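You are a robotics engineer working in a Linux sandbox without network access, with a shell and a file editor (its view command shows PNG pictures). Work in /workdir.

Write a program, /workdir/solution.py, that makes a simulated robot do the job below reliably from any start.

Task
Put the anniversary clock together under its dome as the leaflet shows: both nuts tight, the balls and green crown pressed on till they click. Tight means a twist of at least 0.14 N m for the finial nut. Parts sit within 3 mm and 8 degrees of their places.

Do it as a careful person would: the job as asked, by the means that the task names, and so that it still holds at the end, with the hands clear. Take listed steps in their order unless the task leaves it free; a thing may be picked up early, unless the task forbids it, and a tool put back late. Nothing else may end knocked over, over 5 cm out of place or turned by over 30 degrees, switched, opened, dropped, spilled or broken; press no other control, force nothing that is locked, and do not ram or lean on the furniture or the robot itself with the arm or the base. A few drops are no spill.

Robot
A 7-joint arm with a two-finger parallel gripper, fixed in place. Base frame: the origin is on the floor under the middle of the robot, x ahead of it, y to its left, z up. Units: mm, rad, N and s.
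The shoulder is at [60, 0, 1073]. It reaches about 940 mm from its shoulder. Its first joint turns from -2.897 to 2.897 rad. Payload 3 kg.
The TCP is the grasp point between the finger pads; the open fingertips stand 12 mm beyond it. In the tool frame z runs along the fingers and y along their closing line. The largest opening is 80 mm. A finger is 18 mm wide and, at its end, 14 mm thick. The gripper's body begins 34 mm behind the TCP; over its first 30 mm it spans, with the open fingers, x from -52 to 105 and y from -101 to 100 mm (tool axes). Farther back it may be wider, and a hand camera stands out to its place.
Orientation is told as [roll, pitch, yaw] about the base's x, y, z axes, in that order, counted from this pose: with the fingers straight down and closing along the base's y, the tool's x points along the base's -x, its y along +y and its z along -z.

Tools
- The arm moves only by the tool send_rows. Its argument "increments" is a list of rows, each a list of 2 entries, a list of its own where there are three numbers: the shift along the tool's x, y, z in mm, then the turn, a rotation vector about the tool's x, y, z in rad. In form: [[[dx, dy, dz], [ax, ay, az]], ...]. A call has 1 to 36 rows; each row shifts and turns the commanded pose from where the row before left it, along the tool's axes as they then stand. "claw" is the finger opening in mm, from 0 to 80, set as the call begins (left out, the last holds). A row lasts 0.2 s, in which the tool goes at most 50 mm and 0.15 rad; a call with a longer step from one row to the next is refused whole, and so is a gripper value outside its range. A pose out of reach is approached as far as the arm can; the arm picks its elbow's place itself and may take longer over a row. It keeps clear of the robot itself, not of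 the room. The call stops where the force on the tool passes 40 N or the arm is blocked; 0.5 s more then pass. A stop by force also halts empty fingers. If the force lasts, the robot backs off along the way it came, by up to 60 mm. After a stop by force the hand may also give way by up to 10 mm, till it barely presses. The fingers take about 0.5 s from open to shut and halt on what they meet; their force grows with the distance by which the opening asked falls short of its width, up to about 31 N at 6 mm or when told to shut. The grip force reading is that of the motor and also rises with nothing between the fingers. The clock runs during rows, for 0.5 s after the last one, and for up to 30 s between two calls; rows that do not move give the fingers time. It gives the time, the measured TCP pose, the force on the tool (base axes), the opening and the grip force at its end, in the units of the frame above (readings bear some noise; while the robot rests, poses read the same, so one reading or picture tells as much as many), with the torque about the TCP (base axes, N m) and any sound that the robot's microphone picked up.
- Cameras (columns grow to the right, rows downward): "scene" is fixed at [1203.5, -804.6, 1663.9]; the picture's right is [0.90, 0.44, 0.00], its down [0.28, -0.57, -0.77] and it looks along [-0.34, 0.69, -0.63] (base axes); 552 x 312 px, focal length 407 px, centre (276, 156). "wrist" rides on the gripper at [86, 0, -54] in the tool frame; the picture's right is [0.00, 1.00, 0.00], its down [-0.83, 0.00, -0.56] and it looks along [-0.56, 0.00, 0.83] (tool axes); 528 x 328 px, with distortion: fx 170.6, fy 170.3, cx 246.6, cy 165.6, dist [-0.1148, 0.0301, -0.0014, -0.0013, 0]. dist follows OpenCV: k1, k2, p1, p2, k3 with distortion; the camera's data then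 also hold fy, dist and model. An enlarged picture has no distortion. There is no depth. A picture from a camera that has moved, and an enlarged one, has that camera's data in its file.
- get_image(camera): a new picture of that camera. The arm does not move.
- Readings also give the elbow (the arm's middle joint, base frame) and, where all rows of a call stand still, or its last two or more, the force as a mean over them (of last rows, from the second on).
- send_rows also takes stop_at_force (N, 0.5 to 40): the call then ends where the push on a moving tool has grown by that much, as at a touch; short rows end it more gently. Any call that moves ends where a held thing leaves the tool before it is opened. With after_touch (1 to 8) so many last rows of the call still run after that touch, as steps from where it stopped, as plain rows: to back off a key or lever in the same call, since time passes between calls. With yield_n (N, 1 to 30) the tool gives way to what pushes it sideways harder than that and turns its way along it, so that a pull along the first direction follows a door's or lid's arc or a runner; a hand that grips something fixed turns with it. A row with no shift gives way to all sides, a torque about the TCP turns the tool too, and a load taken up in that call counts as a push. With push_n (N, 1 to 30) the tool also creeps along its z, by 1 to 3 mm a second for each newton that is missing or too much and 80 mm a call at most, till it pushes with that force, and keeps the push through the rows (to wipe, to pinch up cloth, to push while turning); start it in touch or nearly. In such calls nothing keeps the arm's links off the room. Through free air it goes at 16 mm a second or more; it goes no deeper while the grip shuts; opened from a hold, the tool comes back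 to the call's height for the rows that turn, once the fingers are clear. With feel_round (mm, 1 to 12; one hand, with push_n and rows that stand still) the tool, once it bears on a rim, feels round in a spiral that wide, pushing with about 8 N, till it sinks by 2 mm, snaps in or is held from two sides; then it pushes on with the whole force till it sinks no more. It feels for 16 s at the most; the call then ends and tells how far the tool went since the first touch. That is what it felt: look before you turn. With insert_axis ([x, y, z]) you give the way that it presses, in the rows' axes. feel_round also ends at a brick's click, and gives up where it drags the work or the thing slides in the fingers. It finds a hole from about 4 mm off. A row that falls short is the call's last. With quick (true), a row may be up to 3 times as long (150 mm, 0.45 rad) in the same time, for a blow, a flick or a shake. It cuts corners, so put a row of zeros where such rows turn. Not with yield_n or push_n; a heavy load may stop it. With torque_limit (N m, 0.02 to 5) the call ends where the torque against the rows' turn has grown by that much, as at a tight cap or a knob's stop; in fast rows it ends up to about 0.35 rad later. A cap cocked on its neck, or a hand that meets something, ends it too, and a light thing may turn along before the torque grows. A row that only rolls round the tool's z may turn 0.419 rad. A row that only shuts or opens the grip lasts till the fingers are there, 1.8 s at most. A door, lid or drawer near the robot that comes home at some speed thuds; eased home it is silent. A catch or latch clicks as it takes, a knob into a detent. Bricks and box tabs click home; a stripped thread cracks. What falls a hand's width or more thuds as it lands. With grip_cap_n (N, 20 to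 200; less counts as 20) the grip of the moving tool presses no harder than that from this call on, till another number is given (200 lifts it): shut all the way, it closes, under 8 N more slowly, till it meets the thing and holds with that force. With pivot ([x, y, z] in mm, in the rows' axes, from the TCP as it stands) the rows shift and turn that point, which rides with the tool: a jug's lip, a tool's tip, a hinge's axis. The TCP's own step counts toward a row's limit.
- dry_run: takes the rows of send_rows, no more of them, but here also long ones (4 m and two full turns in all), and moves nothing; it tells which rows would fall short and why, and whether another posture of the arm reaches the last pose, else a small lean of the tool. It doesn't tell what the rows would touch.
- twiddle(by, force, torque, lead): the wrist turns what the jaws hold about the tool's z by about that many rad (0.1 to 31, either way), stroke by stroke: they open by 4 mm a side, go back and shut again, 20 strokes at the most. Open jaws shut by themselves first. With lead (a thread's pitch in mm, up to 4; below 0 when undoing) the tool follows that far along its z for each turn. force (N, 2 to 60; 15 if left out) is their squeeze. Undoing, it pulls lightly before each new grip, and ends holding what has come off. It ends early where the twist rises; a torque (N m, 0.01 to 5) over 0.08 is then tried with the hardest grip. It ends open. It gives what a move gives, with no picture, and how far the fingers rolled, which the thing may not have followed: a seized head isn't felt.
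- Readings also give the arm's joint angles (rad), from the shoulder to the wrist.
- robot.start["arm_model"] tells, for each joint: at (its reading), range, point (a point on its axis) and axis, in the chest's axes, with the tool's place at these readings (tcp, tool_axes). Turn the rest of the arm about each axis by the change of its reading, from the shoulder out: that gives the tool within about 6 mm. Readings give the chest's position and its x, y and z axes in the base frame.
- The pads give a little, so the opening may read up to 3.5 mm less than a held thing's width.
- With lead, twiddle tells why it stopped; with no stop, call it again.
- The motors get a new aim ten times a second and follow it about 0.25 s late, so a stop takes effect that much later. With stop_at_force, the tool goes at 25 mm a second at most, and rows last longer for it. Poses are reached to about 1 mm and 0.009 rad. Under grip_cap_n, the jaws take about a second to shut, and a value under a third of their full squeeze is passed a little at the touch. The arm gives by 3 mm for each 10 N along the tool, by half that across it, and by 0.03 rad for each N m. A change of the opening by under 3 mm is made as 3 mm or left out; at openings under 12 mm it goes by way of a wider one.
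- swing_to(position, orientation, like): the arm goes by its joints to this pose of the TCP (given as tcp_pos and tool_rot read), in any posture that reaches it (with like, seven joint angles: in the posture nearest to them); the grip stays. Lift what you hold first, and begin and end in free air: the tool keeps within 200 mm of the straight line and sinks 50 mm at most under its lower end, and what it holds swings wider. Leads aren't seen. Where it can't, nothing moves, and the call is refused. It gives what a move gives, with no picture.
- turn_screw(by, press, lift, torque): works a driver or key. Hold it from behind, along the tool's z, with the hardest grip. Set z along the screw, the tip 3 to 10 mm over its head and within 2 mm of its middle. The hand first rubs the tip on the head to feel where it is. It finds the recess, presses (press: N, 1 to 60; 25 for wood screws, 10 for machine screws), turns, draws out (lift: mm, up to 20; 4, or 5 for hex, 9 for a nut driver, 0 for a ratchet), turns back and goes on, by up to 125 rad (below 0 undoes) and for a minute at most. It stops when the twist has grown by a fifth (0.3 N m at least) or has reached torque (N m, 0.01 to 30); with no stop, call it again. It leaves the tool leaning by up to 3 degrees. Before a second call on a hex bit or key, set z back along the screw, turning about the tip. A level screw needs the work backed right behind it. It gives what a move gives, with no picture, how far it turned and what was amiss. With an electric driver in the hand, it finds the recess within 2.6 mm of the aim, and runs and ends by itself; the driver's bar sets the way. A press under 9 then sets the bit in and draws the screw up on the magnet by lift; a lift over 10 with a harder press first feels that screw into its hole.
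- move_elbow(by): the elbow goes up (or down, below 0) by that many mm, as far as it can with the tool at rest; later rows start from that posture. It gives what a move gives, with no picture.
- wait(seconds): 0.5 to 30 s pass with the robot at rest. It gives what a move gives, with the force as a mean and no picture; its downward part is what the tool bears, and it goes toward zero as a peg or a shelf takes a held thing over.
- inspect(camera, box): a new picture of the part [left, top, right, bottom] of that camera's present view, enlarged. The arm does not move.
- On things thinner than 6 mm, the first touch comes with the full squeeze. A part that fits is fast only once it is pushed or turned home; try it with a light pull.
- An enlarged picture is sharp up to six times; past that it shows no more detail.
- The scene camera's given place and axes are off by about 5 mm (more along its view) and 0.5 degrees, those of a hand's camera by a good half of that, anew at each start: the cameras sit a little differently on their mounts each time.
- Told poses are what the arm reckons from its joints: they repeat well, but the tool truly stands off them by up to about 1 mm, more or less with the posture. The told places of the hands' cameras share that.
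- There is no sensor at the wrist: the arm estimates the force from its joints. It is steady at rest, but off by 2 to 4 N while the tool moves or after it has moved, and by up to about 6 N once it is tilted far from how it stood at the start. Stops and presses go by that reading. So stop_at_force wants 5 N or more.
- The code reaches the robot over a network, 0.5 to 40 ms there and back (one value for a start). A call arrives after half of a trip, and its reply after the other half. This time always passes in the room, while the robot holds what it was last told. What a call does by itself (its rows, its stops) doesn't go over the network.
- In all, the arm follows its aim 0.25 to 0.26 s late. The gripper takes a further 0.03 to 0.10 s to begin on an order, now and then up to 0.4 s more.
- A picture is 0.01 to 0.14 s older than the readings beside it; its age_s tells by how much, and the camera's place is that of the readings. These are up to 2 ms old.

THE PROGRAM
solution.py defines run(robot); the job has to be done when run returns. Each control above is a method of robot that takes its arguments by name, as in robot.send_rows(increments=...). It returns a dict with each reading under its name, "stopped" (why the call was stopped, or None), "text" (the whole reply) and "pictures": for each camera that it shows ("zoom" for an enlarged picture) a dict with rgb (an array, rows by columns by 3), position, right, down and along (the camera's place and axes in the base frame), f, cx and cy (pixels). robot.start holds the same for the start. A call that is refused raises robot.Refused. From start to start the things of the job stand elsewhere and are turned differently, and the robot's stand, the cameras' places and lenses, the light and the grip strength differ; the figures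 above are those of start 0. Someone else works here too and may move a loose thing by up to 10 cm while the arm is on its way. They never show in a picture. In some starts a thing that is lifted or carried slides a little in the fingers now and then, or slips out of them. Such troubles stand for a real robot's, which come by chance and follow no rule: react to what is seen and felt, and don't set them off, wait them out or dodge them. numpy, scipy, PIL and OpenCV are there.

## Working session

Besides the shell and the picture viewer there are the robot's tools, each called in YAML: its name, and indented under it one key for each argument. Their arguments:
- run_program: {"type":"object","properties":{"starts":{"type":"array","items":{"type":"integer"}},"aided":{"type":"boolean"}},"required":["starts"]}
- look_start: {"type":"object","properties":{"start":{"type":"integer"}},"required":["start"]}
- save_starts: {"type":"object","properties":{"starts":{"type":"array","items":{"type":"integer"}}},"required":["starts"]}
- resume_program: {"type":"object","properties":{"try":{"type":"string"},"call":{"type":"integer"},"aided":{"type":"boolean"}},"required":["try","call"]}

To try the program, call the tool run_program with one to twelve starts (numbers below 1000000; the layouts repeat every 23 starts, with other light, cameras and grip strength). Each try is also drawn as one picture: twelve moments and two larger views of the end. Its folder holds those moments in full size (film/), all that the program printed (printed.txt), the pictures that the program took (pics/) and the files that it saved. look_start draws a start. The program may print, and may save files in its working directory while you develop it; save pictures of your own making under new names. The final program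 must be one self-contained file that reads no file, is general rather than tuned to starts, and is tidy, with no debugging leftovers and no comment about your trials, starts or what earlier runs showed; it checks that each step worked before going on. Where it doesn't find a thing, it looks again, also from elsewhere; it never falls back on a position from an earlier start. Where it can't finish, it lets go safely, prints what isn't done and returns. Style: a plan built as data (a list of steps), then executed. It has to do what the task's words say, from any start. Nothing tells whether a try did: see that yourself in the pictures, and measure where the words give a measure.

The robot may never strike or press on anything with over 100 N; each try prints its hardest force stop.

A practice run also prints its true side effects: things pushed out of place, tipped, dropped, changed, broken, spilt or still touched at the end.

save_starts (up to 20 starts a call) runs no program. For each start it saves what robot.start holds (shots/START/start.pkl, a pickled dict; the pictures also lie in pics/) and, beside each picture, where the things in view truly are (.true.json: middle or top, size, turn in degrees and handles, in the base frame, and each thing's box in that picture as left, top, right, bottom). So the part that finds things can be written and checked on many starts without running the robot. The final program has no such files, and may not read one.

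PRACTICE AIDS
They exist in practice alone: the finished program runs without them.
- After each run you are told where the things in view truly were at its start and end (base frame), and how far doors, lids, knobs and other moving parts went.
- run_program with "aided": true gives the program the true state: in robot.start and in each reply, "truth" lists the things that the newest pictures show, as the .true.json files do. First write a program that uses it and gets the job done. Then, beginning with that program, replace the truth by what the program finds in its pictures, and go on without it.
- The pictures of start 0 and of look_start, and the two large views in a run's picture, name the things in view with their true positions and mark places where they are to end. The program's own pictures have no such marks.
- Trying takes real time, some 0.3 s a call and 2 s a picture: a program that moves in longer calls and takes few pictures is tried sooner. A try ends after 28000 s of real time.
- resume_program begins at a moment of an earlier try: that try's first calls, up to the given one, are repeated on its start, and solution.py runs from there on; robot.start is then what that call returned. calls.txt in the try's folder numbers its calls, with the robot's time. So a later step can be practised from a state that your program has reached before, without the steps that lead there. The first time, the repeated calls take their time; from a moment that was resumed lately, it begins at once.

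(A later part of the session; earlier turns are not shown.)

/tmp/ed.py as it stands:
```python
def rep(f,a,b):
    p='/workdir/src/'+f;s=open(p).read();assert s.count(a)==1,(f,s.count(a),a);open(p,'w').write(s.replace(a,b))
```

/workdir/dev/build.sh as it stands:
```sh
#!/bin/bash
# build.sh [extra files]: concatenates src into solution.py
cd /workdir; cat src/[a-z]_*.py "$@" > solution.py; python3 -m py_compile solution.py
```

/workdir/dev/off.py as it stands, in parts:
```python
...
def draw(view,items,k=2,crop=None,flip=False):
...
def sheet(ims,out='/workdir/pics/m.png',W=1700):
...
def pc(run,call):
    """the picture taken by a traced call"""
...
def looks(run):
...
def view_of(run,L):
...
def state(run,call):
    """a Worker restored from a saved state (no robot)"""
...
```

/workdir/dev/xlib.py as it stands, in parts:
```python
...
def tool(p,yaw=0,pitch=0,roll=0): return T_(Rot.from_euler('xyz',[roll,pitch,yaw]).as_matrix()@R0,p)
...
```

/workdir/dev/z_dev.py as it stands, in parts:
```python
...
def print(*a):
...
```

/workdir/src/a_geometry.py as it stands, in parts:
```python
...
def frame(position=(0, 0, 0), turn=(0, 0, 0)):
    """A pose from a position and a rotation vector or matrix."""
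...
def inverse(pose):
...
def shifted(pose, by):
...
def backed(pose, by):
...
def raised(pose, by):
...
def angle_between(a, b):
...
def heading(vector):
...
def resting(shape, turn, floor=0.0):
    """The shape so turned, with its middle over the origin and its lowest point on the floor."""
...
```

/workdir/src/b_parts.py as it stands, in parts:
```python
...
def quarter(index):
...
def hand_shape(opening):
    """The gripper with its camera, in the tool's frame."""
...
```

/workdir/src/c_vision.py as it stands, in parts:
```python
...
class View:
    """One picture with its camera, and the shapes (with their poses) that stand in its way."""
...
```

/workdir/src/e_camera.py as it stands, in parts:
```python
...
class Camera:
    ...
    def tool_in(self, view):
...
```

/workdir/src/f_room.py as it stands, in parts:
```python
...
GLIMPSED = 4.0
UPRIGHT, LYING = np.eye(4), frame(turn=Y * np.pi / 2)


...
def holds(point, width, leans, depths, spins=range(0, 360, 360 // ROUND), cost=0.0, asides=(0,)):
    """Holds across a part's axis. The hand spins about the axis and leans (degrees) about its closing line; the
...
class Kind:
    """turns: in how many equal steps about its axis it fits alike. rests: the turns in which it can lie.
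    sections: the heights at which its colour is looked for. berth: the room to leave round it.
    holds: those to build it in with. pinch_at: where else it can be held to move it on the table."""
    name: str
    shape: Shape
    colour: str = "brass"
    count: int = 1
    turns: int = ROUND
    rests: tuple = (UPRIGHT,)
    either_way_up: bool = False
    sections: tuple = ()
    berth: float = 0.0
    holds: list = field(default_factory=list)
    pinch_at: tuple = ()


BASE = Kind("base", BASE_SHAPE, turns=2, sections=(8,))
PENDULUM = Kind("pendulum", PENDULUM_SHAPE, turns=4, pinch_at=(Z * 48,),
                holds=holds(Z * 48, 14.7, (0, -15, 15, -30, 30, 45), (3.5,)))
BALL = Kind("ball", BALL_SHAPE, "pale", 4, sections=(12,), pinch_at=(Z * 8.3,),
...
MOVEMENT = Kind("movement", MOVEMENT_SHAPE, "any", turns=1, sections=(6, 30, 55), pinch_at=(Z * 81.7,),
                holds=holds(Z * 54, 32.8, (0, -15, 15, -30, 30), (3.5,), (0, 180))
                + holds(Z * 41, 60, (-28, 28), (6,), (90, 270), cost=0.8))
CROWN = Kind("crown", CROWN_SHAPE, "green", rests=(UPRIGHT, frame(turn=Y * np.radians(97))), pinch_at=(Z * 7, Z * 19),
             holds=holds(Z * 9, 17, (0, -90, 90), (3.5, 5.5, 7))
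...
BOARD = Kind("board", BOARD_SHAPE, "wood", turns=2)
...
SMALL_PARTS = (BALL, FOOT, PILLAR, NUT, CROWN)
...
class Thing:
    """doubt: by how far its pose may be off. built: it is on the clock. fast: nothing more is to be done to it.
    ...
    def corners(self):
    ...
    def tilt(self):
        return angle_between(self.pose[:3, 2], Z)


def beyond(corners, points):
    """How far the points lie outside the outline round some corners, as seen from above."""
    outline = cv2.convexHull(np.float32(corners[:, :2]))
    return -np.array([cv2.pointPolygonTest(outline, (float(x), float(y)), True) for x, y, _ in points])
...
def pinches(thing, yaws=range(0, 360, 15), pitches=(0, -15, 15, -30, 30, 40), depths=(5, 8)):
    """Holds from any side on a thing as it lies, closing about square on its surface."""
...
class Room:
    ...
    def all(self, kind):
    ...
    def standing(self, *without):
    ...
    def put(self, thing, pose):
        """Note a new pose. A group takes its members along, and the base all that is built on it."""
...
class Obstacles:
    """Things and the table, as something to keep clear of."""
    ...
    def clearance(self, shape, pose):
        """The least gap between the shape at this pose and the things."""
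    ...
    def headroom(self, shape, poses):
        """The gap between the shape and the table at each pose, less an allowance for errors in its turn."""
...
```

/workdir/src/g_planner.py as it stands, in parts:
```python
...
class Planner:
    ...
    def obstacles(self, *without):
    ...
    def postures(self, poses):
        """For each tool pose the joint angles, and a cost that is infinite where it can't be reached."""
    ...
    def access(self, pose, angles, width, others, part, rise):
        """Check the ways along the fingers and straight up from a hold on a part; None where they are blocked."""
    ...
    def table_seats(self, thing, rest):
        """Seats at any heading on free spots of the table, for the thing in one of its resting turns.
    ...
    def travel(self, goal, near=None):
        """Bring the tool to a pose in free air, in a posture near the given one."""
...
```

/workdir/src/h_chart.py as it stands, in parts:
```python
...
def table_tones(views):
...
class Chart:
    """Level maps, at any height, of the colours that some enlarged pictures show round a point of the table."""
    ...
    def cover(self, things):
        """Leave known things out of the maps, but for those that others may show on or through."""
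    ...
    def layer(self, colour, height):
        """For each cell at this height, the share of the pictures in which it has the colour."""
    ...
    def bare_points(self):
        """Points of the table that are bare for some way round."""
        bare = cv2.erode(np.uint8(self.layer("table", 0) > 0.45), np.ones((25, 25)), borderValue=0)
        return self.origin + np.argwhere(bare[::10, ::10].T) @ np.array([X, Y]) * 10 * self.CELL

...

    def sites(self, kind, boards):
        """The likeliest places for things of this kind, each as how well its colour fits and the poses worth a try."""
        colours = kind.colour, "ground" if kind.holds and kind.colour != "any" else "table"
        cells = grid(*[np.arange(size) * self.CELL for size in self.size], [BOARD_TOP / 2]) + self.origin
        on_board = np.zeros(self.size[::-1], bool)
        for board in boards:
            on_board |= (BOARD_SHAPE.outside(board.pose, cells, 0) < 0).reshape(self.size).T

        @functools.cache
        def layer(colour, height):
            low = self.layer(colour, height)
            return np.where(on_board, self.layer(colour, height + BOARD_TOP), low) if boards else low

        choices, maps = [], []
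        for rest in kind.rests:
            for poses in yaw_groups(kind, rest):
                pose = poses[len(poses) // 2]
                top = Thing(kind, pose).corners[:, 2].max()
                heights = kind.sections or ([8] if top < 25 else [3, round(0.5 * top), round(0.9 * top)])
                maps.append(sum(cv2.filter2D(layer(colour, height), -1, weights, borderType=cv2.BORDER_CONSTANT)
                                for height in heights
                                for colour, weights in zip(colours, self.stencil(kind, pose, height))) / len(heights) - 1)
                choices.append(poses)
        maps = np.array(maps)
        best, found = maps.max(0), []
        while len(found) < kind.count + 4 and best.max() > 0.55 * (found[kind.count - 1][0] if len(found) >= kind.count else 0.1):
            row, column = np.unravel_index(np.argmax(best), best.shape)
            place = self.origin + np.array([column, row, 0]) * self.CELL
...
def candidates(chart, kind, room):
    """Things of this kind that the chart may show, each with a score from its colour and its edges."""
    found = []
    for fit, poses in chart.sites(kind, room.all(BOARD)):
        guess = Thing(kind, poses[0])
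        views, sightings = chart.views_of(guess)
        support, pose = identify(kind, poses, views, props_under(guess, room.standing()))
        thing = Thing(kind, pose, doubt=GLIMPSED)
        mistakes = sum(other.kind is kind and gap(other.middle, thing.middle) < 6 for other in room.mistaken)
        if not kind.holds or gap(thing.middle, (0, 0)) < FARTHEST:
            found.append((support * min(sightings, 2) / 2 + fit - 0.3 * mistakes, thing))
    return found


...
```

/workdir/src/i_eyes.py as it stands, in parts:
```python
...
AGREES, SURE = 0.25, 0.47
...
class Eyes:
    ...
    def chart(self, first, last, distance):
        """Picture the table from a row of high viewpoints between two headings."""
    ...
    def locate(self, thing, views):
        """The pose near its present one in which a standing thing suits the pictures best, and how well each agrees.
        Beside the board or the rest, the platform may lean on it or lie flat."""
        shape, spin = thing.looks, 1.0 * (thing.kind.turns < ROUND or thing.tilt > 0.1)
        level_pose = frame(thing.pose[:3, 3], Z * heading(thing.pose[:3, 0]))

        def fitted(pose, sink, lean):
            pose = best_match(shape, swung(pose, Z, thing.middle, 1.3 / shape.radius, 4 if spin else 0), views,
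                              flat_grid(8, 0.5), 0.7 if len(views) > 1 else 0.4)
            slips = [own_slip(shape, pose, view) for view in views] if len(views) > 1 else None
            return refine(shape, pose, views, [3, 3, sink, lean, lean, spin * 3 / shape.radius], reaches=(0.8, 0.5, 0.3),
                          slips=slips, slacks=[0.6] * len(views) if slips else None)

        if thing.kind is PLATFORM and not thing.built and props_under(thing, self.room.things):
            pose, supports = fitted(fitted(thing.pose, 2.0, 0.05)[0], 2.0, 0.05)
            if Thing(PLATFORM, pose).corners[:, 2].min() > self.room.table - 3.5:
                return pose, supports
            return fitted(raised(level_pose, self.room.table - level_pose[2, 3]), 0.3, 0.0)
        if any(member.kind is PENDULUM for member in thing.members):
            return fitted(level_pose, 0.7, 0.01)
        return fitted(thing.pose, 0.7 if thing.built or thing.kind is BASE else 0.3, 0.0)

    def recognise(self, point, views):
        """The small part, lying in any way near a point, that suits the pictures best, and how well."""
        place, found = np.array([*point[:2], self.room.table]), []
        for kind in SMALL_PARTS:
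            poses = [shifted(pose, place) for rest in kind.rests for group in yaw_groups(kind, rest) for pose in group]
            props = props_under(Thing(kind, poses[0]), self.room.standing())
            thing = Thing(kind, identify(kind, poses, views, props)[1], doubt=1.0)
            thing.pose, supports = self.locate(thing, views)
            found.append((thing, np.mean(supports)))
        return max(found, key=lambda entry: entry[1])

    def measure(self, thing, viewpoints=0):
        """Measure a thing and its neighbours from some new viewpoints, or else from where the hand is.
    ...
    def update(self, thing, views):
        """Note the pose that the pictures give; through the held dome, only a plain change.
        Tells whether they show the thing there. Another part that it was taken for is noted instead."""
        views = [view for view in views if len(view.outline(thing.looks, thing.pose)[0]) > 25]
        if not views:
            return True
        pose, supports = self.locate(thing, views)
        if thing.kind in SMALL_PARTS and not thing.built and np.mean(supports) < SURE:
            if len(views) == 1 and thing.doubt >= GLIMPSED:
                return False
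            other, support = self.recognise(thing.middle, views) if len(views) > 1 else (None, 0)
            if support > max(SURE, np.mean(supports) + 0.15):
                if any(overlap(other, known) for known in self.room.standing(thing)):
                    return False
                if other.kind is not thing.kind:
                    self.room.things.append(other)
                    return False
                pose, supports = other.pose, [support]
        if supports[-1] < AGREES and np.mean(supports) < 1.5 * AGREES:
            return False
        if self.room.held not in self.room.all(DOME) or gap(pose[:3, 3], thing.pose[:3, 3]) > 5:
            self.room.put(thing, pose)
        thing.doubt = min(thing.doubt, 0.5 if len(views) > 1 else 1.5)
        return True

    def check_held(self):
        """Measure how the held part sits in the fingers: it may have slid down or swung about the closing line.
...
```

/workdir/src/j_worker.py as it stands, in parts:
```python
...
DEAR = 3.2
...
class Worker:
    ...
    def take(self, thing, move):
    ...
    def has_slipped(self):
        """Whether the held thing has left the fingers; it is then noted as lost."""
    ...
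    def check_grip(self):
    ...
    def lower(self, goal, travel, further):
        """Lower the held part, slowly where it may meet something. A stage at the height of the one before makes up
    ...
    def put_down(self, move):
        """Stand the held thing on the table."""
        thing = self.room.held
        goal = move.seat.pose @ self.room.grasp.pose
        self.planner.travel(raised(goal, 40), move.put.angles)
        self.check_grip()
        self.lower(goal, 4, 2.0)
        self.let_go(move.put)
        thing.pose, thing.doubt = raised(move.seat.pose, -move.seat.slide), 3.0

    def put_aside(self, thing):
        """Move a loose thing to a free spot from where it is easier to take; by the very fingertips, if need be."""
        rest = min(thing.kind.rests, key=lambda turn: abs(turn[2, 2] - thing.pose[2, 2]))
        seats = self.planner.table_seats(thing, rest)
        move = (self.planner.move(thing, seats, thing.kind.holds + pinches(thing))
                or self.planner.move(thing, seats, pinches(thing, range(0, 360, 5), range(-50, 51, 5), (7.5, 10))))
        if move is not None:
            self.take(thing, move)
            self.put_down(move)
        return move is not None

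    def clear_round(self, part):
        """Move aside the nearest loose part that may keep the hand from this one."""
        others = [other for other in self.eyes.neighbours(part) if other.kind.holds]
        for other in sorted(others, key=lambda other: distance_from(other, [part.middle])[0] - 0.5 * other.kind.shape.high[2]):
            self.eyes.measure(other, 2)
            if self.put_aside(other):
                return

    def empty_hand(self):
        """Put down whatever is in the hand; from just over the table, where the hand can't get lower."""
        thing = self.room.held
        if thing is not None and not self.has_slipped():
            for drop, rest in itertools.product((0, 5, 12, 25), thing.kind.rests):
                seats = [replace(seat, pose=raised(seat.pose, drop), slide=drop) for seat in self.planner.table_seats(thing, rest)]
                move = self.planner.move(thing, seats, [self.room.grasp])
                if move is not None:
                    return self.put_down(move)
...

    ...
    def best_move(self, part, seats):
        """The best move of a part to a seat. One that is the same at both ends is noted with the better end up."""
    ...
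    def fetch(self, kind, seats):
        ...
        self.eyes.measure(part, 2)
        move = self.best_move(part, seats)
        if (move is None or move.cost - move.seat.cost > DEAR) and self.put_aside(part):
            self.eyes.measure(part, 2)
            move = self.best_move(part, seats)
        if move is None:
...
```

```bash
cd /workdir; python3 - <<'EOF'
import glob,re,numpy as np
for f in sorted(glob.glob('runs/0[45]*/trace.txt')):
    for l in open(f):
        m=re.match(r'\s+# update (\w+) (\d) True \[([^\]]*)\] (\[[^\]]*\]) (.*)',l)
        if m:
            s=np.array(eval('['+m[3]+']'))
            if len(s)>1 and s.mean()<0.33 and s[-1]<0.5: print(f.split('/')[1],m[1],s,m[5][:50])
EOF
python3 - <<'EOF'
import glob,re,numpy as np,collections
D=collections.defaultdict(list)
for f in sorted(glob.glob('/workdir/runs/0[45]*/trace.txt')):
    for l in open(f):
        m=re.match(r'\s+# update (\w+) (\d) True \[([^\]]*)\] (\[[^\]]*\]) (.*)',l)
        if m and m[2]=='2': D[m[1]].append(np.mean(eval('['+m[3]+']')))
for k,v in D.items(): print(k,len(v),np.percentile(v,[1,5,25,50,90]).round(2))
EOF
```

```text
044_start45 foot [0.3  0.33] ERR [123.2, -257.5, -0.1] tilt 0/0 yaw 0/20.0
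044_start45 foot [0.26 0.33] ERR [-105.5, 101.4, -4.3] tilt 0/90 yaw 90/-127.0
044_start45 foot [0.21 0.36] ERR [-63.3, 159.0, -4.3] tilt 0/90 yaw 0/-127.0
044_start45 foot [0.33 0.3 ] ERR [-93.2, 109.2, -4.3] tilt 0/90 yaw -15/-127.0
044_start45 foot [0.22 0.29] ERR [-96.3, 109.5, -4.4] tilt 0/90 yaw -15/-127.0
044_start45 foot [0.25 0.38] ERR [-95.2, 108.1, -4.4] tilt 0/90 yaw -15/-127.0
044_start45 foot [0.28 0.33] ERR [-95.5, 107.7, -4.3] tilt 0/90 yaw 0/-127.0
044_start45 foot [0.14 0.38] ERR [-95.2, 108.5, -4.6] tilt 0/90 yaw 0/-127.0
044_start45 foot [0.25 0.31] ERR [-94.7, 106.9, -4.3] tilt 0/90 yaw 0/-127.0
044_start45 foot [0.17 0.34] ERR [-94.6, 107.1, -4.5] tilt 0/90 yaw 0/-127.0
044_start45 foot [0.27 0.27] ERR [-54.0, 92.4, -4.3] tilt 0/90 yaw 0/-127.0
047_start75 nut [0.3  0.35] ERR [-1.4, 1.3, 1.3] tilt 90/104 yaw 109/22.0
049_start91 foot [0.33 0.26] ERR [4.0, 0.1, -4.7] tilt 0/90 yaw 0/-127.0
050_start113 ball [0.31 0.26] ERR [0.6, 1.0, 0.4] tilt 0/0 yaw 0/101.0
050_start92 crown [0.03 0.37] 
050_start92 crown [0.04 0.38] 
050_start92 crown [0.03 0.39] 
050_start92 crown [0.03 0.34] 
nut 149 [0.56 0.6  0.66 0.71 0.75]
leaflet 69 [0.51 0.83 0.88 0.9  0.96]
pendulum 525 [0.45 0.5  0.56 0.6  0.76]
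base 996 [0.63 0.68 0.74 0.76 0.82]
ball 343 [0.47 0.54 0.66 0.74 0.81]
board 120 [0.66 0.68 0.7  0.72 0.76]
movement 326 [0.44 0.46 0.74 0.76 0.82]
foot 136 [0.26 0.3  0.88 0.9  0.94]
pillar 447 [0.69 0.76 0.83 0.86 0.9 ]
platform 62 [0.53 0.76 0.84 0.87 0.89]
rest 38 [0.72 0.78 0.81 0.84 0.88]
dome 70 [0.71 0.72 0.74 0.78 0.82]
crown 77 [0.2  0.57 0.74 0.78 0.85]
```

```bash
cd /workdir; cat > /tmp/e2.py <<'EOF'
exec(open('/tmp/ed.py').read())
rep('f_room.py','''    holds: those to build it in with. pinch_at: where else it can be held to move it on the table."""''',
'''    holds: those to build it in with. pinch_at: where else it can be held to move it on the table.
    falls: the turns in which it may lie after a fall. righting: the holds to stand it up again with."""''')
rep('f_room.py','''    pinch_at: tuple = ()

''','''    pinch_at: tuple = ()
    falls: tuple = ()
    righting: list = field(default_factory=list)

''')
rep('f_room.py','''                holds=holds(Z * 48, 14.7, (0, -15, 15, -30, 30, 45), (3.5,)))''',
'''                holds=holds(Z * 48, 14.7, (0, -15, 15, -30, 30, 45), (3.5,)),
                falls=(frame(turn=Y * np.radians(109.6)) @ quarter(0.5),),
                righting=holds(Z * 34, 10.4, (-60, 60, -70, 70), (5,), (45, 225)))''')
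rep('f_room.py','''                + holds(Z * 41, 60, (-28, 28), (6,), (90, 270), cost=0.8))''',
'''                + holds(Z * 41, 60, (-28, 28), (6,), (90, 270), cost=0.8),
                falls=tuple(frame(turn=side * np.radians(turn)) for turn in (83 * Y, 90 * X) for side in (-1, 1)),
                righting=holds(Z * 41, 32.8, (-35, 35, -45, 45, -60, 60), (-5, 3.5), (0, 180))
                + holds(Z * 41, 60, (-45, 45, -60, 60), (3.5, 6), (90, 270)))''')
rep('f_room.py','''        return angle_between(self.pose[:3, 2], Z)
''','''        return angle_between(self.pose[:3, 2], Z)

    @property
    def fallen(self):
        return bool(self.kind.falls) and self.tilt > 1
''')
rep('h_chart.py','''        """Points of the table that are bare for some way round."""
        bare = cv2.erode(np.uint8(self.layer("table", 0) > 0.45), np.ones((25, 25)), borderValue=0)
''','''        """Points of the table, the largest patch of its colour, that are bare for some way round."""
        patches = cv2.connectedComponents(cv2.erode(np.uint8(self.layer("table", 0) > 0.45), np.ones((3, 3))))[1]
        largest = 1 + np.argmax(np.bincount(patches.ravel())[1:])
        bare = cv2.erode(np.uint8(patches == largest), np.ones((23, 23)), borderValue=0)
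''')
rep('h_chart.py','''    def sites(self, kind, boards):''','''    def sites(self, kind, rests, boards):''')
rep('h_chart.py','''        for rest in kind.rests:
            for poses in yaw_groups(kind, rest):
                pose = poses[len(poses) // 2]
                top = Thing(kind, pose).corners[:, 2].max()
                heights = kind.sections or ([8] if top < 25 else [3, round(0.5 * top), round(0.9 * top)])
''','''        for rest in rests:
            for poses in yaw_groups(kind, rest):
                pose = poses[len(poses) // 2]
                top = Thing(kind, pose).corners[:, 2].max()
                heights = (kind.sections * (rest is UPRIGHT)
                           or ([8] if top < 25 else [3, round(0.5 * top), round(0.9 * top)]))
''')
rep('h_chart.py','''    found = []
    for fit, poses in chart.sites(kind, room.all(BOARD)):''','''    found, rests = [], kind.rests + kind.falls * any(lost.kind is kind for lost in room.lost)
    for fit, poses in chart.sites(kind, rests, room.all(BOARD)):''')
rep('i_eyes.py','''        if any(member.kind is PENDULUM for member in thing.members):
            return fitted(level_pose, 0.7, 0.01)
''','''        if thing.fallen:
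            return fitted(thing.pose, 1.0, 0.05)
        if any(member.kind is PENDULUM for member in thing.members):
            return fitted(level_pose, 0.7, 0.01)
''')
rep('i_eyes.py','''    def recognise(self, point, views):
        """The small part, lying in any way near a point, that suits the pictures best, and how well."""
        place, found = np.array([*point[:2], self.room.table]), []
        for kind in SMALL_PARTS:
            poses = [shifted(pose, place) for rest in kind.rests for group in yaw_groups(kind, rest) for pose in group]
''','''    def recognise(self, kinds, point, views):
        """The part of one of these kinds, lying in any way near a point, that suits the pictures best, and how well."""
        place, found = np.array([*point[:2], self.room.table]), []
        for kind in kinds:
            poses = [shifted(pose, place) for rest in kind.rests + kind.falls
                     for group in yaw_groups(kind, rest) for pose in group]
''')
rep('i_eyes.py','''        if thing.kind in SMALL_PARTS and not thing.built and np.mean(supports) < SURE:
''','''        alike = SMALL_PARTS if thing.kind in SMALL_PARTS else [thing.kind] * bool(thing.kind.falls)
        if alike and not thing.built and np.mean(supports) < SURE:
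''')
rep('i_eyes.py','''self.recognise(thing.middle, views)''','''self.recognise(alike, thing.middle, views)''')
rep('i_eyes.py','''        if supports[-1] < AGREES and np.mean(supports) < 1.5 * AGREES:''',
'''        if supports[-1] < (AGREES if np.mean(supports) > AGREES else SURE) and np.mean(supports) < 1.5 * AGREES:''')
rep('j_worker.py','''        """Move a loose thing to a free spot from where it is easier to take; by the very fingertips, if need be."""
        rest = min(thing.kind.rests, key=lambda turn: abs(turn[2, 2] - thing.pose[2, 2]))
        seats = self.planner.table_seats(thing, rest)
        move = (self.planner.move(thing, seats, thing.kind.holds + pinches(thing))
                or self.planner.move(thing, seats, pinches(thing, range(0, 360, 5), range(-50, 51, 5), (7.5, 10))))
        if move is not None:
            self.take(thing, move)
            self.put_down(move)
''','''        """Move a loose thing to a free spot from where it is easier to take; by the very fingertips, if need be.
        A fallen one is stood up there."""
        rest = min(thing.kind.rests, key=lambda turn: abs(turn[2, 2] - thing.pose[2, 2]))
        seats = self.planner.table_seats(thing, rest)
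        move = (self.planner.move(thing, seats, thing.kind.righting if thing.fallen else thing.kind.holds + pinches(thing))
                or self.planner.move(thing, seats, pinches(thing, range(0, 360, 5), range(-50, 51, 5), (7.5, 10))))
        if move is not None:
            self.take(thing, move)
            self.put_down(move)
''')
rep('j_worker.py','''        self.planner.travel(raised(goal, 40), move.put.angles)
        self.check_grip()
        self.lower(goal, 4, 2.0)
''','''        self.planner.travel(raised(goal, 40), move.put.angles)
        self.check_grip()
        if thing.kind.falls:
            self.eyes.check_held()
            goal = move.seat.pose @ self.room.grasp.pose
        self.lower(goal, 4, 2.0)
''')
rep('j_worker.py','''        if (move is None or move.cost - move.seat.cost > DEAR) and self.put_aside(part):''',
'''        if (part.fallen or move is None or move.cost - move.seat.cost > DEAR) and self.put_aside(part):''')
EOF
python3 /tmp/e2.py; dev/build.sh; grep -n "slip\|left the tool\|PRINT\|STATE" runs/050_start102/trace.txt | sed -n '1,200p' | tail -32 | cut -c1-200
```

```text
689:   # STATE 470
784:   # PRINT trouble (screw nut 1 tight): the nut is not tight
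785:   # STATE 545
836:   # PRINT done: screw nut 1 tight
839:   # STATE 588
931:   # PRINT done: screw nut 2 tight
934:   # STATE 662
962:682 swing_to {} -> 1411.8 [412.7, 782.7, 943.9] [-0.012, 0.543, -2.522] F[-0.7, -1.7, 3.7] w0.0 ['stopped: the held thing left the tool; the commanded pose is now the measured one']
963:   # PRINT trouble (stand the movement on the platform): the arm was stopped on its way (the held thing left the tool; the commanded pose is now the measured one)
964:   # STATE 682
1020:   # PRINT trouble (stand the movement on the platform): the movement is not where it was
1021:   # STATE 734
1078:   # PRINT trouble (stand the movement on the platform): the movement is not where it was
1079:   # STATE 787
1136:   # PRINT trouble (stand the movement on the platform): the movement is not where it was
1137:   # STATE 840
1236:   # PRINT trouble (stand the movement on the platform): the movement can't be found
1237:   # STATE 938
1354:   # PRINT trouble (stand the movement on the platform): the movement is not where it was
1355:   # STATE 1051
1454:   # PRINT trouble (stand the movement on the platform): the movement can't be found
1455:   # STATE 1149
1555:   # PRINT trouble (stand the movement on the platform): the movement can't be found
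1556:   # STATE 1248
1647:   # PRINT trouble (stand the movement on the platform): the movement is not where it was
1648:   # STATE 1335
1749:   # PRINT trouble (stand the movement on the platform): the movement can't be found
1750:   # STATE 1435
1849:   # PRINT trouble (stand the movement on the platform): the movement can't be found
1850:   # STATE 1533
1949:   # PRINT trouble (stand the movement on the platform): the movement can't be found
1954:   # PRINT not done: stand the movement on the platform; press the crown onto the movement; set the dome over the clock; look the clock over; stand clear
```

```bash
cd /workdir; cat src/e_camera.py | sed -n 1,60p; sed -n 964,1020p runs/050_start102/trace.txt | cut -c1-150
```

```text
# ---------------------------------------------------------------------------
# The hand's camera
# ---------------------------------------------------------------------------

class Camera:
    """Takes pictures from the hand, and learns how the camera truly sits on its mount."""

    SMALLEST_BOX = 88

    def __init__(self, robot, arm):
        self.robot, self.arm = robot, arm
        self.lens = View(robot.start["pictures"]["wrist"])
        self.mounts = [inverse(arm.pose) @ self.lens.told]
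        self.error = np.eye(4)
        self.finger_sightings = []

    @property
    def mount(self):
        """The camera's told pose in the tool's frame, as a mean over all readings."""
        mounts = np.array(self.mounts)
        return frame(mounts[:, :3, 3].mean(0), Rotation.from_matrix(mounts[:, :3, :3]).mean().as_matrix())

    def tool_in(self, view):
        return view.told @ inverse(self.mount)

    def take(self, box=None):
        """The whole picture, or a box of it enlarged."""
        if box is None:
            picture = self.robot.get_image(camera="wrist")["pictures"]["wrist"]
        else:
            picture = self.robot.inspect(camera="wrist", box=[int(edge) for edge in box])["pictures"]["zoom"]
        view = View(picture, self.error)
        if box is None:
            self.mounts.append(inverse(self.arm.pose) @ view.told)
        tool = self.tool_in(view)
        view.screens = [(PALM, tool)] + [(finger, tool @ frame(Y * side * self.arm.opening / 2))
                                         for side, finger in FINGERS.items()]
        return view

    def pixels_from(self, tool, points):
        self.lens.pose = tool @ self.mount @ self.error
        return self.lens.project(points)

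    def aimed_at(self, points, border=8):
        """An enlarged picture of the part of the view that holds these points."""
        pixels = np.clip(self.pixels_from(self.arm.pose, points), 0, self.lens.size)
        low, high = pixels.min(0) - border, pixels.max(0) + border
        form = self.lens.size / self.lens.size[0]
        size = np.minimum(form * max(((high - low) / form).max(), self.SMALLEST_BOX), self.lens.size)
        corner = np.clip((low + high - size) / 2, 0, self.lens.size - size)
        return self.take([*corner, *(corner + size)])

    def sight_fingers(self):
        """Picture the empty fingers as they now stand."""
        for side, finger in FINGER_LINES.items():
            place = frame(Y * side * self.arm.opening / 2)
            view = self.aimed_at(carry(self.arm.pose @ place, finger.hulls[0]), 20)
            view.screens = []
   # STATE 682
683 send_rows {'increments': 2, 'claw': 80.0} -> 1414.0 [412.6, 784.4, 946.1] [-0.014, 0.543, -2.522] F[-0.5, -2.8, 0.5] w79.9 []
684 swing_to {} -> 1417.7 [459.8, 499.6, 1130.3] [0.003, 0.297, 0.892] F[-0.5, -0.7, -0.6] w79.9 []
685 get_image {'camera': 'wrist'} ->    F w pic211
686 inspect {'camera': 'wrist', 'box': [47, 0, 247, 124]} ->    F w pic212
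687 inspect {'camera': 'wrist', 'box': [47, 120, 247, 244]} ->    F w pic213
688 inspect {'camera': 'wrist', 'box': [247, 0, 447, 124]} ->    F w pic214
689 inspect {'camera': 'wrist', 'box': [247, 120, 447, 244]} ->    F w pic215
690 swing_to {} -> 1419.0 [323.5, 583.1, 1129.9] [-0.005, 0.3, 1.143] F[0.2, -1.4, 0.4] w79.9 []
691 get_image {'camera': 'wrist'} ->    F w pic216
692 inspect {'camera': 'wrist', 'box': [47, 0, 247, 124]} ->    F w pic217
693 inspect {'camera': 'wrist', 'box': [47, 120, 247, 244]} ->    F w pic218
694 inspect {'camera': 'wrist', 'box': [247, 0, 447, 124]} ->    F w pic219
695 inspect {'camera': 'wrist', 'box': [247, 120, 447, 244]} ->    F w pic220
696 swing_to {} -> 1420.2 [170.4, 629.9, 1129.9] [-0.002, 0.3, 1.4] F[0.7, -1.8, 0.0] w79.9 []
697 get_image {'camera': 'wrist'} ->    F w pic221
698 inspect {'camera': 'wrist', 'box': [47, 0, 247, 124]} ->    F w pic222
699 inspect {'camera': 'wrist', 'box': [47, 120, 247, 244]} ->    F w pic223
700 inspect {'camera': 'wrist', 'box': [247, 0, 447, 124]} ->    F w pic224
701 inspect {'camera': 'wrist', 'box': [247, 120, 447, 244]} ->    F w pic225
702 swing_to {} -> 1426.8 [136.2, 580.2, 1130.4] [-0.002, 0.298, 1.437] F[-0.6, -0.3, -0.8] w79.9 []
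703 get_image {'camera': 'wrist'} ->    F w pic226
704 inspect {'camera': 'wrist', 'box': [47, 0, 247, 124]} ->    F w pic227
705 inspect {'camera': 'wrist', 'box': [47, 120, 247, 244]} ->    F w pic228
706 inspect {'camera': 'wrist', 'box': [247, 0, 447, 124]} ->    F w pic229
707 inspect {'camera': 'wrist', 'box': [247, 120, 447, 244]} ->    F w pic230
708 swing_to {} -> 1429.1 [355.9, 504.4, 1129.8] [0.002, 0.302, 1.042] F[0.0, -1.4, -0.7] w79.9 []
709 get_image {'camera': 'wrist'} ->    F w pic231
710 inspect {'camera': 'wrist', 'box': [47, 0, 247, 124]} ->    F w pic232
711 inspect {'camera': 'wrist', 'box': [47, 120, 247, 244]} ->    F w pic233
712 inspect {'camera': 'wrist', 'box': [247, 0, 447, 124]} ->    F w pic234
713 inspect {'camera': 'wrist', 'box': [247, 120, 447, 244]} ->    F w pic235
714 swing_to {} -> 1430.6 [530.4, 347.6, 1129.8] [0.0, 0.302, 0.635] F[0.4, -0.4, 0.3] w79.9 []
715 get_image {'camera': 'wrist'} ->    F w pic236
716 inspect {'camera': 'wrist', 'box': [47, 0, 247, 124]} ->    F w pic237
717 inspect {'camera': 'wrist', 'box': [47, 120, 247, 244]} ->    F w pic238
718 inspect {'camera': 'wrist', 'box': [247, 0, 447, 124]} ->    F w pic239
719 inspect {'camera': 'wrist', 'box': [247, 120, 447, 244]} ->    F w pic240
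720 swing_to {} -> 1432.9 [628.8, 137.5, 1129.7] [0.005, 0.301, 0.236] F[-1.4, -0.5, -0.3] w79.9 []
721 get_image {'camera': 'wrist'} ->    F w pic241
722 inspect {'camera': 'wrist', 'box': [47, 0, 247, 124]} ->    F w pic242
723 inspect {'camera': 'wrist', 'box': [47, 120, 247, 244]} ->    F w pic243
724 inspect {'camera': 'wrist', 'box': [247, 0, 447, 124]} ->    F w pic244
725 inspect {'camera': 'wrist', 'box': [247, 120, 447, 244]} ->    F w pic245
726 swing_to {} -> 1440.3 [469.1, 473.5, 999.8] [0.002, 0.002, 1.418] F[-0.9, -3.7, 0.6] w79.9 []
727 inspect {'camera': 'wrist', 'box': [136, 76, 350, 209]} ->    F w pic246
728 swing_to {} -> 1444.8 [439.3, 547.6, 1000.7] [-0.002, -0.004, -0.672] F[0.4, -3.7, -0.4] w79.9 []
729 inspect {'camera': 'wrist', 'box': [152, 76, 335, 189]} ->    F w pic247
   # update base 2 True [0.73, 0.73] [476.07, 519.09, 739.32] ERR [0.1, 0.1, -1.2] tilt 0/0 yaw 46/-134.0
730 swing_to {} -> 1447.7 [297.8, 779.0, 900.8] [0.002, -0.299, 0.721] F[0.7, -2.0, 0.1] w79.9 []
731 inspect {'camera': 'wrist', 'box': [168, 99, 313, 190]} ->    F w pic248
732 inspect {'camera': 'wrist', 'box': [12, 151, 296, 328]} ->    F w pic249
733 swing_to {} -> 1452.8 [317.1, 796.2, 908.9] [0.002, 0.3, -2.421] F[-1.3, -2.8, -1.1] w79.9 []
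734 inspect {'camera': 'wrist', 'box': [177, 107, 306, 187]} ->    F w pic250
   # update movement 2 False [0.3, 0.22] [336.47, 813.52, 739.13] ERR [-1.1, -14.7, 10.2] tilt 0/83 yaw 60/-77.0
   # update leaflet 1 True [0.94] [535.81, 766.61, 740.7] 
   # PRINT trouble (stand the movement on the platform): the movement is not where it was
```

```bash
cd /workdir; cat > dev/fallen.py <<'EOF'
exec(open('/workdir/dev/off.py').read())
import time
run='050_start102'
w=state(run,682);room=w.room
w.has_slipped();print([t.kind.name for t in room.lost])
def vw(c):
    v=View(pc(run,c),w.camera.error);tool=w.camera.tool_in(v)
    v.screens=[(PALM,tool)]+[(f,tool@frame(Y*s*40)) for s,f in FINGERS.items()];return v
views=[vw(c) for a in (686,692,698) for c in range(a,a+4)]
ch=Chart(views,table_tones(views),room.table);ch.cover(room.standing())
t=time.time();C=candidates(ch,MOVEMENT,room);print(time.time()-t)
for s,th in C: print(round(s,2),th.middle,np.degrees(th.tilt),np.degrees(heading(th.pose[:3,2])))
th=max(C,key=lambda e:e[0])[1];room.things.append(th)
L=[l for l in looks(run) if l['call'] in(731,734)];V=[view_of(run,l) for l in L]
t=time.time();print(w.eyes.update(th,V),th.middle,np.degrees(th.tilt),np.degrees(heading(th.pose[:3,2])),th.pose[2,:3],w.eyes.locate(th,V)[1],time.time()-t)
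t=time.time();o,s=w.eyes.recognise([MOVEMENT],L[0]['prior'][:3,3],V);print(o.middle,o.pose[2,:3],s,time.time()-t)
sheet([draw(v,[(MOVEMENT_SHAPE,th.pose)],1) for v in V])
seats=w.planner.table_seats(th,UPRIGHT);t=time.time();m=w.planner.move(th,seats,MOVEMENT.righting);print(time.time()-t)
print(m and (m.cost,m.take.pose[:3,2],m.put.pose[:3,2],m.take.opening,inverse(m.hold.pose)[:3,3],m.seat.pose[:3,3]))
EOF
OMP_NUM_THREADS=1 python3 dev/fallen.py
```

```text
['movement']
21.762526750564575
0.98 [338.08 819.82 770.7 ] 83.0 59.712149697740315
0.83 [555.27 369.14 755.53] 90.0 -130.33351218319382
0.79 [579.75 309.58 755.53] 90.0 -40.94071977870156
0.86 [339.11 834.98 755.53] 90.0 53.625422316517934
0.69 [224.12 622.77 780.23] 0.0 0.0
True [338.72 827.17 769.92] 82.95285919026809 64.13827016929812 [ 0.99 -0.01  0.12] [np.float64(0.5308220654257998), np.float64(0.6277883250331924)] 0.8017628192901611
[338.74 827.09 769.93] [ 0.99 -0.01  0.12] 0.549016772724262 5.665218830108643
0.09984374046325684
None
```

View /workdir/pics/m.png

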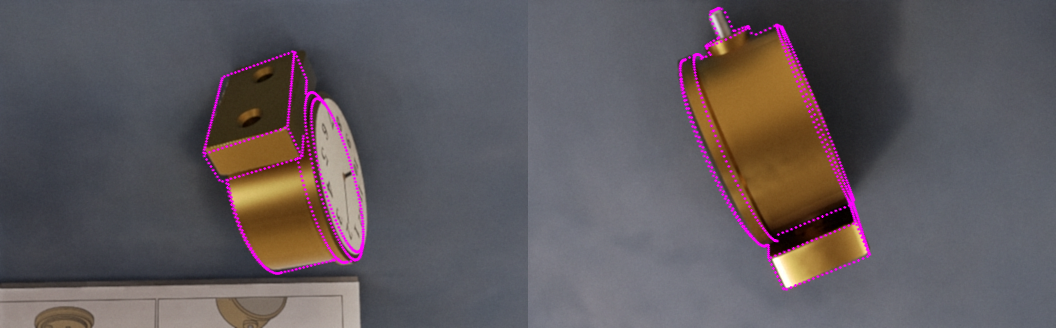

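```bash
cd /workdir; cat > /tmp/e3.py <<'EOF'
exec(open('/tmp/ed.py').read())
rep('f_room.py','''                falls=tuple(frame(turn=side * np.radians(turn)) for turn in (83 * Y, 90 * X) for side in (-1, 1)),
                righting=holds(Z * 41, 32.8, (-35, 35, -45, 45, -60, 60), (-5, 3.5), (0, 180))
                + holds(Z * 41, 60, (-45, 45, -60, 60), (3.5, 6), (90, 270)))''',
'''                falls=(toppled(83, -3.8), toppled(83, 183.8), toppled(90, 90), toppled(90, -90)),
                righting=holds(Z * 41, 32.8, STEEP_LEANS, (3.5, 9), (0, 180))
                + holds(Z * 41, 60, STEEP_LEANS, (3.5, 6), (90, 270)))''')
rep('f_room.py','''                falls=(frame(turn=Y * np.radians(109.6)) @ quarter(0.5),),
                righting=holds(Z * 34, 10.4, (-60, 60, -70, 70), (5,), (45, 225)))''',
'''                falls=(toppled(109.6, 45),), righting=holds(Z * 34, 10.4, STEEP_LEANS, (3.5, 6), (45, 135, 225, 315)))''')
rep('f_room.py','''UPRIGHT, LYING = np.eye(4), frame(turn=Y * np.pi / 2)
''','''STEEP_LEANS = [side * lean for lean in range(45, 121, 15) for side in (-1, 1)]


def toppled(tilt, spin=0.0):
    """A part's turn as it lies, spun about its axis and then tipped over (degrees)."""
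    return frame(turn=Y * np.radians(tilt)) @ frame(turn=Z * np.radians(spin))


UPRIGHT, LYING = np.eye(4), toppled(90)
''')
rep('f_room.py','''frame(turn=Y * np.radians(97))''','toppled(97)')
s=open('/workdir/src/j_worker.py').read()
a=s.index("    def put_aside(self, thing):");b=s.index("    def clear_round(self, part):")
rep('j_worker.py',s[a:b],'''    def ways_aside(self, thing):
        """The resting turns and holds with which to move a loose thing, the best first. A fallen one is stood up, or
        else brought nearer as it lies; another is taken by the very fingertips, if need be."""
        if thing.fallen:
            yield UPRIGHT, thing.kind.righting
            yield frame(turn=Y * thing.tilt), thing.kind.righting
        else:
            rest = min(thing.kind.rests, key=lambda turn: abs(turn[2, 2] - thing.pose[2, 2]))
            yield rest, thing.kind.holds + pinches(thing)
            yield rest, pinches(thing, range(0, 360, 5), range(-50, 51, 5), (7.5, 10))

    def put_aside(self, thing):
        """Move a loose thing to a free spot from where it is easier to take. Tells whether there was a way."""
        for rest, choices in self.ways_aside(thing):
            move = self.planner.move(thing, self.planner.table_seats(thing, rest), choices)
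            if move is not None:
                self.take(thing, move)
                self.put_down(move)
                return True
        return False

''')
rep('j_worker.py','''            for drop, rest in itertools.product((0, 5, 12, 25), thing.kind.rests):
''','''            for drop, rest in itertools.product((0, 5, 12, 25), thing.kind.rests + (LYING,) * bool(thing.kind.falls)):
''')
rep('j_worker.py','''        move = self.best_move(part, seats)
        if (part.fallen or move is None or move.cost - move.seat.cost > DEAR) and self.put_aside(part):
''','''        for _ in range(2):
            if part.fallen and self.put_aside(part):
                self.eyes.measure(part, 2)
        move = self.best_move(part, seats)
        if (move is None or move.cost - move.seat.cost > DEAR) and self.put_aside(part):
''')
EOF
python3 /tmp/e3.py; cat >> dev/fallen.py <<'EOF'
for sg in(1,-1):
    p=th.pose@frame(Z*41,Z*sg*np.radians(4))@frame(-Z*41);print(sg,p[2,:3],w.eyes.locate(Thing(MOVEMENT,p),V)[1])
for rest,ch in w.ways_aside(th):
    m=w.planner.move(th,w.planner.table_seats(th,rest),ch)
    print(m and (m.cost,m.take.pose[:3,2],m.put.pose[:3,2],m.take.opening,inverse(m.hold.pose)[:3,3],m.seat.pose[:3,3]))
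# all falls, at an easy spot and various headings
for kind in(MOVEMENT,PENDULUM):
  for f in kind.falls:
    out=[]
    for yaw in range(0,360,45):
        th.kind=kind;th.pose=shifted(resting(kind.shape,frame(turn=Z*np.radians(yaw))@f),[200,620,room.table])
        m=w.planner.move(th,w.planner.table_seats(th,UPRIGHT),kind.righting)
        out.append(m and (round(m.cost,1),round(np.degrees(np.arccos(-m.take.pose[2,2]))),round(np.degrees(np.arccos(-m.put.pose[2,2]))),m.hold.width))
    print(kind.name,out)
EOF
OMP_NUM_THREADS=1 python3 dev/fallen.py | sed 's/np.float64//g'
```

```text
['movement']
22.31960439682007
0.83 [555.27 369.14 755.53] 90.0 -130.33351218319638
0.93 [334.54 818.55 769.92] 83.0 -114.4881101034798
0.79 [579.75 309.58 755.53] 90.0 -40.9407197787012
0.77 [337.65 839.48 755.53] 90.0 76.47155304749646
0.67 [212.29 632.02 755.53] 90.0 -147.37274931132947
True [336.92 825.91 770.52] 84.01905486817532 -115.82084634794144 [-0.99 -0.09  0.1 ] [(0.5241311244589658), (0.5769333229710595)] 0.7787735462188721
[337.39 827.87 769.99] [ 0.99 -0.1   0.12] 0.7893545718541926 5.76892352104187
0.1686568260192871
((0.9549232660172027), array([ 0.21,  0.6 , -0.77]), array([-0.61,  0.35, -0.71]), 47, array([28.99,  0.  , 32.49]), array([659.35, 148.77, 739.13]))
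1 [-0.99 -0.02  0.1 ] [(0.40685078985864426), (0.5388651683449565)]
-1 [-0.98 -0.16  0.1 ] [(0.3855511487390404), (0.5768117399859695)]
((0.9549232660172027), array([ 0.21,  0.6 , -0.77]), array([-0.61,  0.35, -0.71]), 47, array([28.99,  0.  , 32.49]), array([659.35, 148.77, 739.13]))
((0.9990254100654374), array([ 0.21,  0.6 , -0.77]), array([-0.58,  0.26, -0.77]), 47, array([-28.99,   0.  ,  32.49]), array([624.45, 170.07, 765.95]))
movement [((1.4), 9, 75, 32.8), ((1.1), 23, 60, 32.8), ((1.0), 23, 60, 32.8), ((1.1), 38, 45, 32.8), ((1.3), 38, 45, 32.8), ((1.1), 9, 75, 32.8), ((1.1), 9, 75, 32.8), ((1.2), 23, 60, 32.8)]
movement [((1.4), 9, 75, 32.8), ((1.0), 38, 45, 32.8), ((1.3), 23, 60, 32.8), ((1.1), 38, 45, 32.8), ((1.4), 9, 75, 32.8), ((1.1), 9, 75, 32.8), ((1.1), 9, 75, 32.8), ((1.2), 23, 60, 32.8)]
movement [None, None, None, None, None, None, None, None]
movement [None, None, None, None, None, None, None, None]
pendulum [None, None, None, None, None, None, None, None]
```

```bash
cd /workdir; cat > /tmp/e4.py <<'EOF'
exec(open('/tmp/ed.py').read())
rep('i_eyes.py','''        alike = SMALL_PARTS if thing.kind in SMALL_PARTS else [thing.kind] * bool(thing.kind.falls)
        if alike and not thing.built and np.mean(supports) < SURE:
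''','''        alike, sure = (SMALL_PARTS, SURE) if thing.kind in SMALL_PARTS else ([thing.kind], SURE + 0.2 * thing.fallen)
        if (thing.kind in SMALL_PARTS or thing.kind.falls) and not thing.built and np.mean(supports) < sure:
''')
EOF
python3 /tmp/e4.py; cat > /tmp/d.py <<'EOF'
exec(open('/workdir/dev/off.py').read())
w=state('050_start102',682);room=w.room;w.has_slipped();P=w.planner
for kind,f in((MOVEMENT,MOVEMENT.falls[2]),(PENDULUM,PENDULUM.falls[0])):
    th=Thing(kind,shifted(resting(kind.shape,f),[200,620,room.table]));room.things.append(th)
    o=P.obstacles(th);seat=P.table_seats(th,UPRIGHT)[0]
    for h in kind.righting:
        pose=th.pose@h.pose
        if pose[2,2]<-0.6:
            a,c=P.postures(pose);put=seat.pose@h.pose
            op=round(h.width+14);part=Obstacles([th],room.table,lambda _:0)
            print(kind.name,h.pose[:3,2].round(2),'cost',c.round(1),'head',o.headroom(hand_shape(30),pose).round(1),o.headroom(hand_shape(op),pose).round(1),'part',[round(part.clearance(hand_shape(op),backed(pose,b)),1) for b in(0,15,35)],'put head',o.headroom(hand_shape(op),put).round(1))
    room.things.remove(th)
EOF
OMP_NUM_THREADS=1 python3 /tmp/d.py | sed 's/np.float64//g' | awk 'NR%2==1' | head -40
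```

```text
movement [-0.   -0.71 -0.71] cost inf head -16.5 -16.5 part [(5.2), (7.0), (9.6)] put head 28.4
movement [-0.   -0.87 -0.5 ] cost 0.3 head 5.0 4.5 part [(5.2), (7.0), (9.0)] put head 18.5
movement [-0.   -0.97 -0.26] cost 0.2 head 5.9 5.4 part [(5.2), (7.0), (9.2)] put head 1.6
movement [-0. -1. -0.] cost 0.0 head 7.6 7.1 part [(5.2), (7.0), (10.6)] put head -13.5
movement [-0.   -0.97  0.26] cost 0.2 head 5.9 5.4 part [(5.2), (7.0), (9.2)] put head -60.3
movement [-0.   -0.87  0.5 ] cost 0.3 head 5.0 4.5 part [(5.2), (7.0), (9.0)] put head -104.8
movement [-0.   -0.71 -0.71] cost 0.4 head 4.8 4.3 part [(5.2), (7.0), (9.6)] put head 7.6
movement [-0.   -0.87 -0.5 ] cost 0.3 head 5.0 4.5 part [(5.2), (7.0), (9.0)] put head -21.8
movement [-0.   -0.97 -0.26] cost 0.2 head 5.9 5.4 part [(5.2), (7.0), (9.2)] put head -50.0
movement [-0. -1. -0.] cost 0.0 head 7.6 7.1 part [(5.2), (7.0), (10.6)] put head -72.3
movement [-0.   -0.97  0.26] cost 0.4 head 5.9 5.4 part [(5.2), (7.0), (9.2)] put head -87.0
movement [-0.   -0.87  0.5 ] cost inf head 5.0 4.5 part [(5.2), (7.0), (9.0)] put head -104.8
pendulum [ 0.61 -0.61 -0.5 ] cost inf head -28.3 -28.3 part [(4.6), (4.6), (11.4)] put head 11.5
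pendulum [ 0.68 -0.68 -0.26] cost inf head -1.3 -1.3 part [(4.6), (4.6), (15.5)] put head -5.4
pendulum [ 0.71 -0.71 -0.  ] cost 0.2 head 1.8 1.9 part [(4.6), (4.9), (13.5)] put head -20.5
pendulum [ 0.68 -0.68  0.26] cost 0.1 head 3.3 3.3 part [(3.5), (4.0), (6.0)] put head -67.3
pendulum [ 0.61 -0.61  0.5 ] cost 0.1 head 2.6 2.7 part [(0.7), (0.2), (-1.1)] put head -111.8
pendulum [ 0.61 -0.61 -0.5 ] cost 0.5 head 1.0 1.0 part [(4.6), (4.6), (11.4)] put head -28.8
pendulum [ 0.68 -0.68 -0.26] cost 0.3 head 1.1 1.2 part [(4.6), (4.6), (15.5)] put head -57.0
pendulum [ 0.71 -0.71 -0.  ] cost 0.2 head 1.8 1.9 part [(4.6), (4.9), (13.5)] put head -79.3
pendulum [ 0.68 -0.68  0.26] cost 0.1 head 3.3 3.3 part [(3.5), (4.0), (6.0)] put head -94.0
pendulum [ 0.61 -0.61  0.5 ] cost 0.1 head 2.6 2.7 part [(0.7), (0.2), (-1.1)] put head -111.8
```

```bash
cd /workdir; cat > /tmp/d.py <<'EOF'
exec(open('/workdir/dev/off.py').read())
w=state('050_start102',682);room=w.room;w.has_slipped();P=w.planner
for kind,f in((MOVEMENT,MOVEMENT.falls[2]),):
    th=Thing(kind,shifted(resting(kind.shape,f),[200,620,room.table]));room.things.append(th)
    o=P.obstacles(th);seats=P.table_seats(th,UPRIGHT)
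    print([(t.kind.name,t.middle) for t in room.standing(th) if gap(t.middle,th.middle)<250])
    for h in kind.righting:
        pose=th.pose@h.pose
        if -0.95<pose[2,2]<-0.8 and h.pose[2,2]<0:
            a,c=P.postures(pose)
            acc=P.access(pose,a,h.width,o,th,LIFT)
            puts=[P.access(s.pose@h.pose,P.postures(s.pose@h.pose)[0],h.width,o,Thing(kind,s.pose),LIFT) is not None for s in seats[:12]]
            part=Obstacles([Thing(kind,seats[0].pose)],room.table,lambda _:0)
            print(h.pose[:3,2],h.width,c,acc and acc.cost,puts,P.postures(np.array([s.pose@h.pose for s in seats[:12]]))[1])
    print(P.move(th,seats,kind.righting))
    room.things.remove(th)
EOF
OMP_NUM_THREADS=1 python3 /tmp/d.py | sed 's/np.float64//g' | cut -c1-260
```

```text
[('board', array([182.48, 715.54, 748.74])), ('crown', array([332.27, 649.34, 746.97]))]
[-0.   -0.87 -0.5 ] 60 0.3048122598825664 None [False, True, True, True, False, True, True, True, False, False, False, False] [0.55 0.62 0.72 1.89  inf 0.71 0.62 0.55 1.28  inf  inf 0.84]
[-0.   -0.87 -0.5 ] 60 0.3044331557260308 None [False, True, True, True, False, True, True, True, False, False, False, False] [0.55 0.62 0.72 1.88  inf 0.71 0.62 0.55 1.56  inf  inf 0.96]
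[-0.   -0.87 -0.5 ] 60 0.3048068915412673 None [False, False, False, False, False, False, False, False, False, False, False, False] [inf inf inf inf inf inf inf inf inf inf inf inf]
[-0.   -0.87 -0.5 ] 60 0.3044279655600367 None [False, False, False, False, False, False, False, False, False, False, False, False] [inf inf inf inf inf inf inf inf inf inf inf inf]
None
```

```bash
cd /workdir; sed -i 's/\[200,620,room.table\]/[640,150,room.table]/' dev/fallen.py; OMP_NUM_THREADS=1 python3 dev/fallen.py | sed 's/np.float64//g' | tail -n +8| cut -c1-260
```

```text
True [337.4  827.87 769.97] 83.20684286512972 63.54994932798348 [ 0.99 -0.1   0.12] [(0.8191076655558839), (0.7648877904495328)] 7.251878499984741
[337.39 827.87 769.99] [ 0.99 -0.1   0.12] 0.7893545718541926 6.829563140869141
0.09394311904907227
None
1 [ 0.98 -0.17  0.12] [(0.6647057724823311), (0.7766915923531854)]
-1 [ 0.99 -0.04  0.12] [(0.6423464180759768), (0.6937794260566461)]
None
((1.0642987732067182), array([ 0.18,  0.58, -0.8 ]), array([-0.47, -0.38, -0.8 ]), 47, array([-35.51,   0.  , -17.  ]), array([694.69, 170.03, 765.46]))
movement [((0.8), 38, 45, 32.8), ((1.4), 23, 60, 32.8), ((1.0), 38, 45, 32.8), ((1.1), 9, 75, 32.8), ((1.1), 9, 75, 32.8), ((1.1), 9, 75, 32.8), ((1.0), 23, 60, 32.8), ((0.9), 38, 45, 32.8)]
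movement [((0.8), 38, 45, 32.8), ((0.9), 38, 45, 32.8), ((1.5), 38, 45, 32.8), ((1.1), 9, 75, 32.8), ((1.1), 9, 75, 32.8), ((1.1), 9, 75, 32.8), ((1.1), 23, 60, 32.8), ((0.9), 38, 45, 32.8)]
movement [((1.0), 30, 60, 60), ((1.7), 30, 60, 60), None, ((1.2), 45, 45, 60), ((1.4), 15, 75, 60), ((1.3), 15, 75, 60), ((1.1), 45, 45, 60), ((1.0), 45, 45, 60)]
movement [((1.0), 30, 60, 60), ((1.7), 30, 60, 60), None, ((1.2), 45, 45, 60), ((1.4), 15, 75, 60), ((1.3), 15, 75, 60), ((1.1), 45, 45, 60), ((1.0), 45, 45, 60)]
pendulum [None, None, None, None, None, None, None, None]
```

```bash
cd /workdir; cat > /tmp/d.py <<'EOF'
exec(open('/workdir/dev/off.py').read())
o=Obstacles([],0.0);kind=PENDULUM
lying=resting(kind.shape,kind.falls[0]);up=resting(kind.shape,UPRIGHT)
for z,wd in((48,14.7),(36,10.4),(30,10.4)):
  for lean in range(55,91,5):
    for d in(3.5,6,8):
      for h in holds(Z*z,wd,(lean,-lean),(d,),(45,135,225,315)):
        a=o.headroom(hand_shape(28),lying@h.pose);b=o.headroom(hand_shape(28),up@h.pose)
        if a>-1 and b>-1: print(z,lean,d,round(a,1),round(b,1))
EOF
OMP_NUM_THREADS=1 python3 /tmp/d.py
```

```text
48 80 8 0.5 4.2
48 85 8 0.9 -0.9
```

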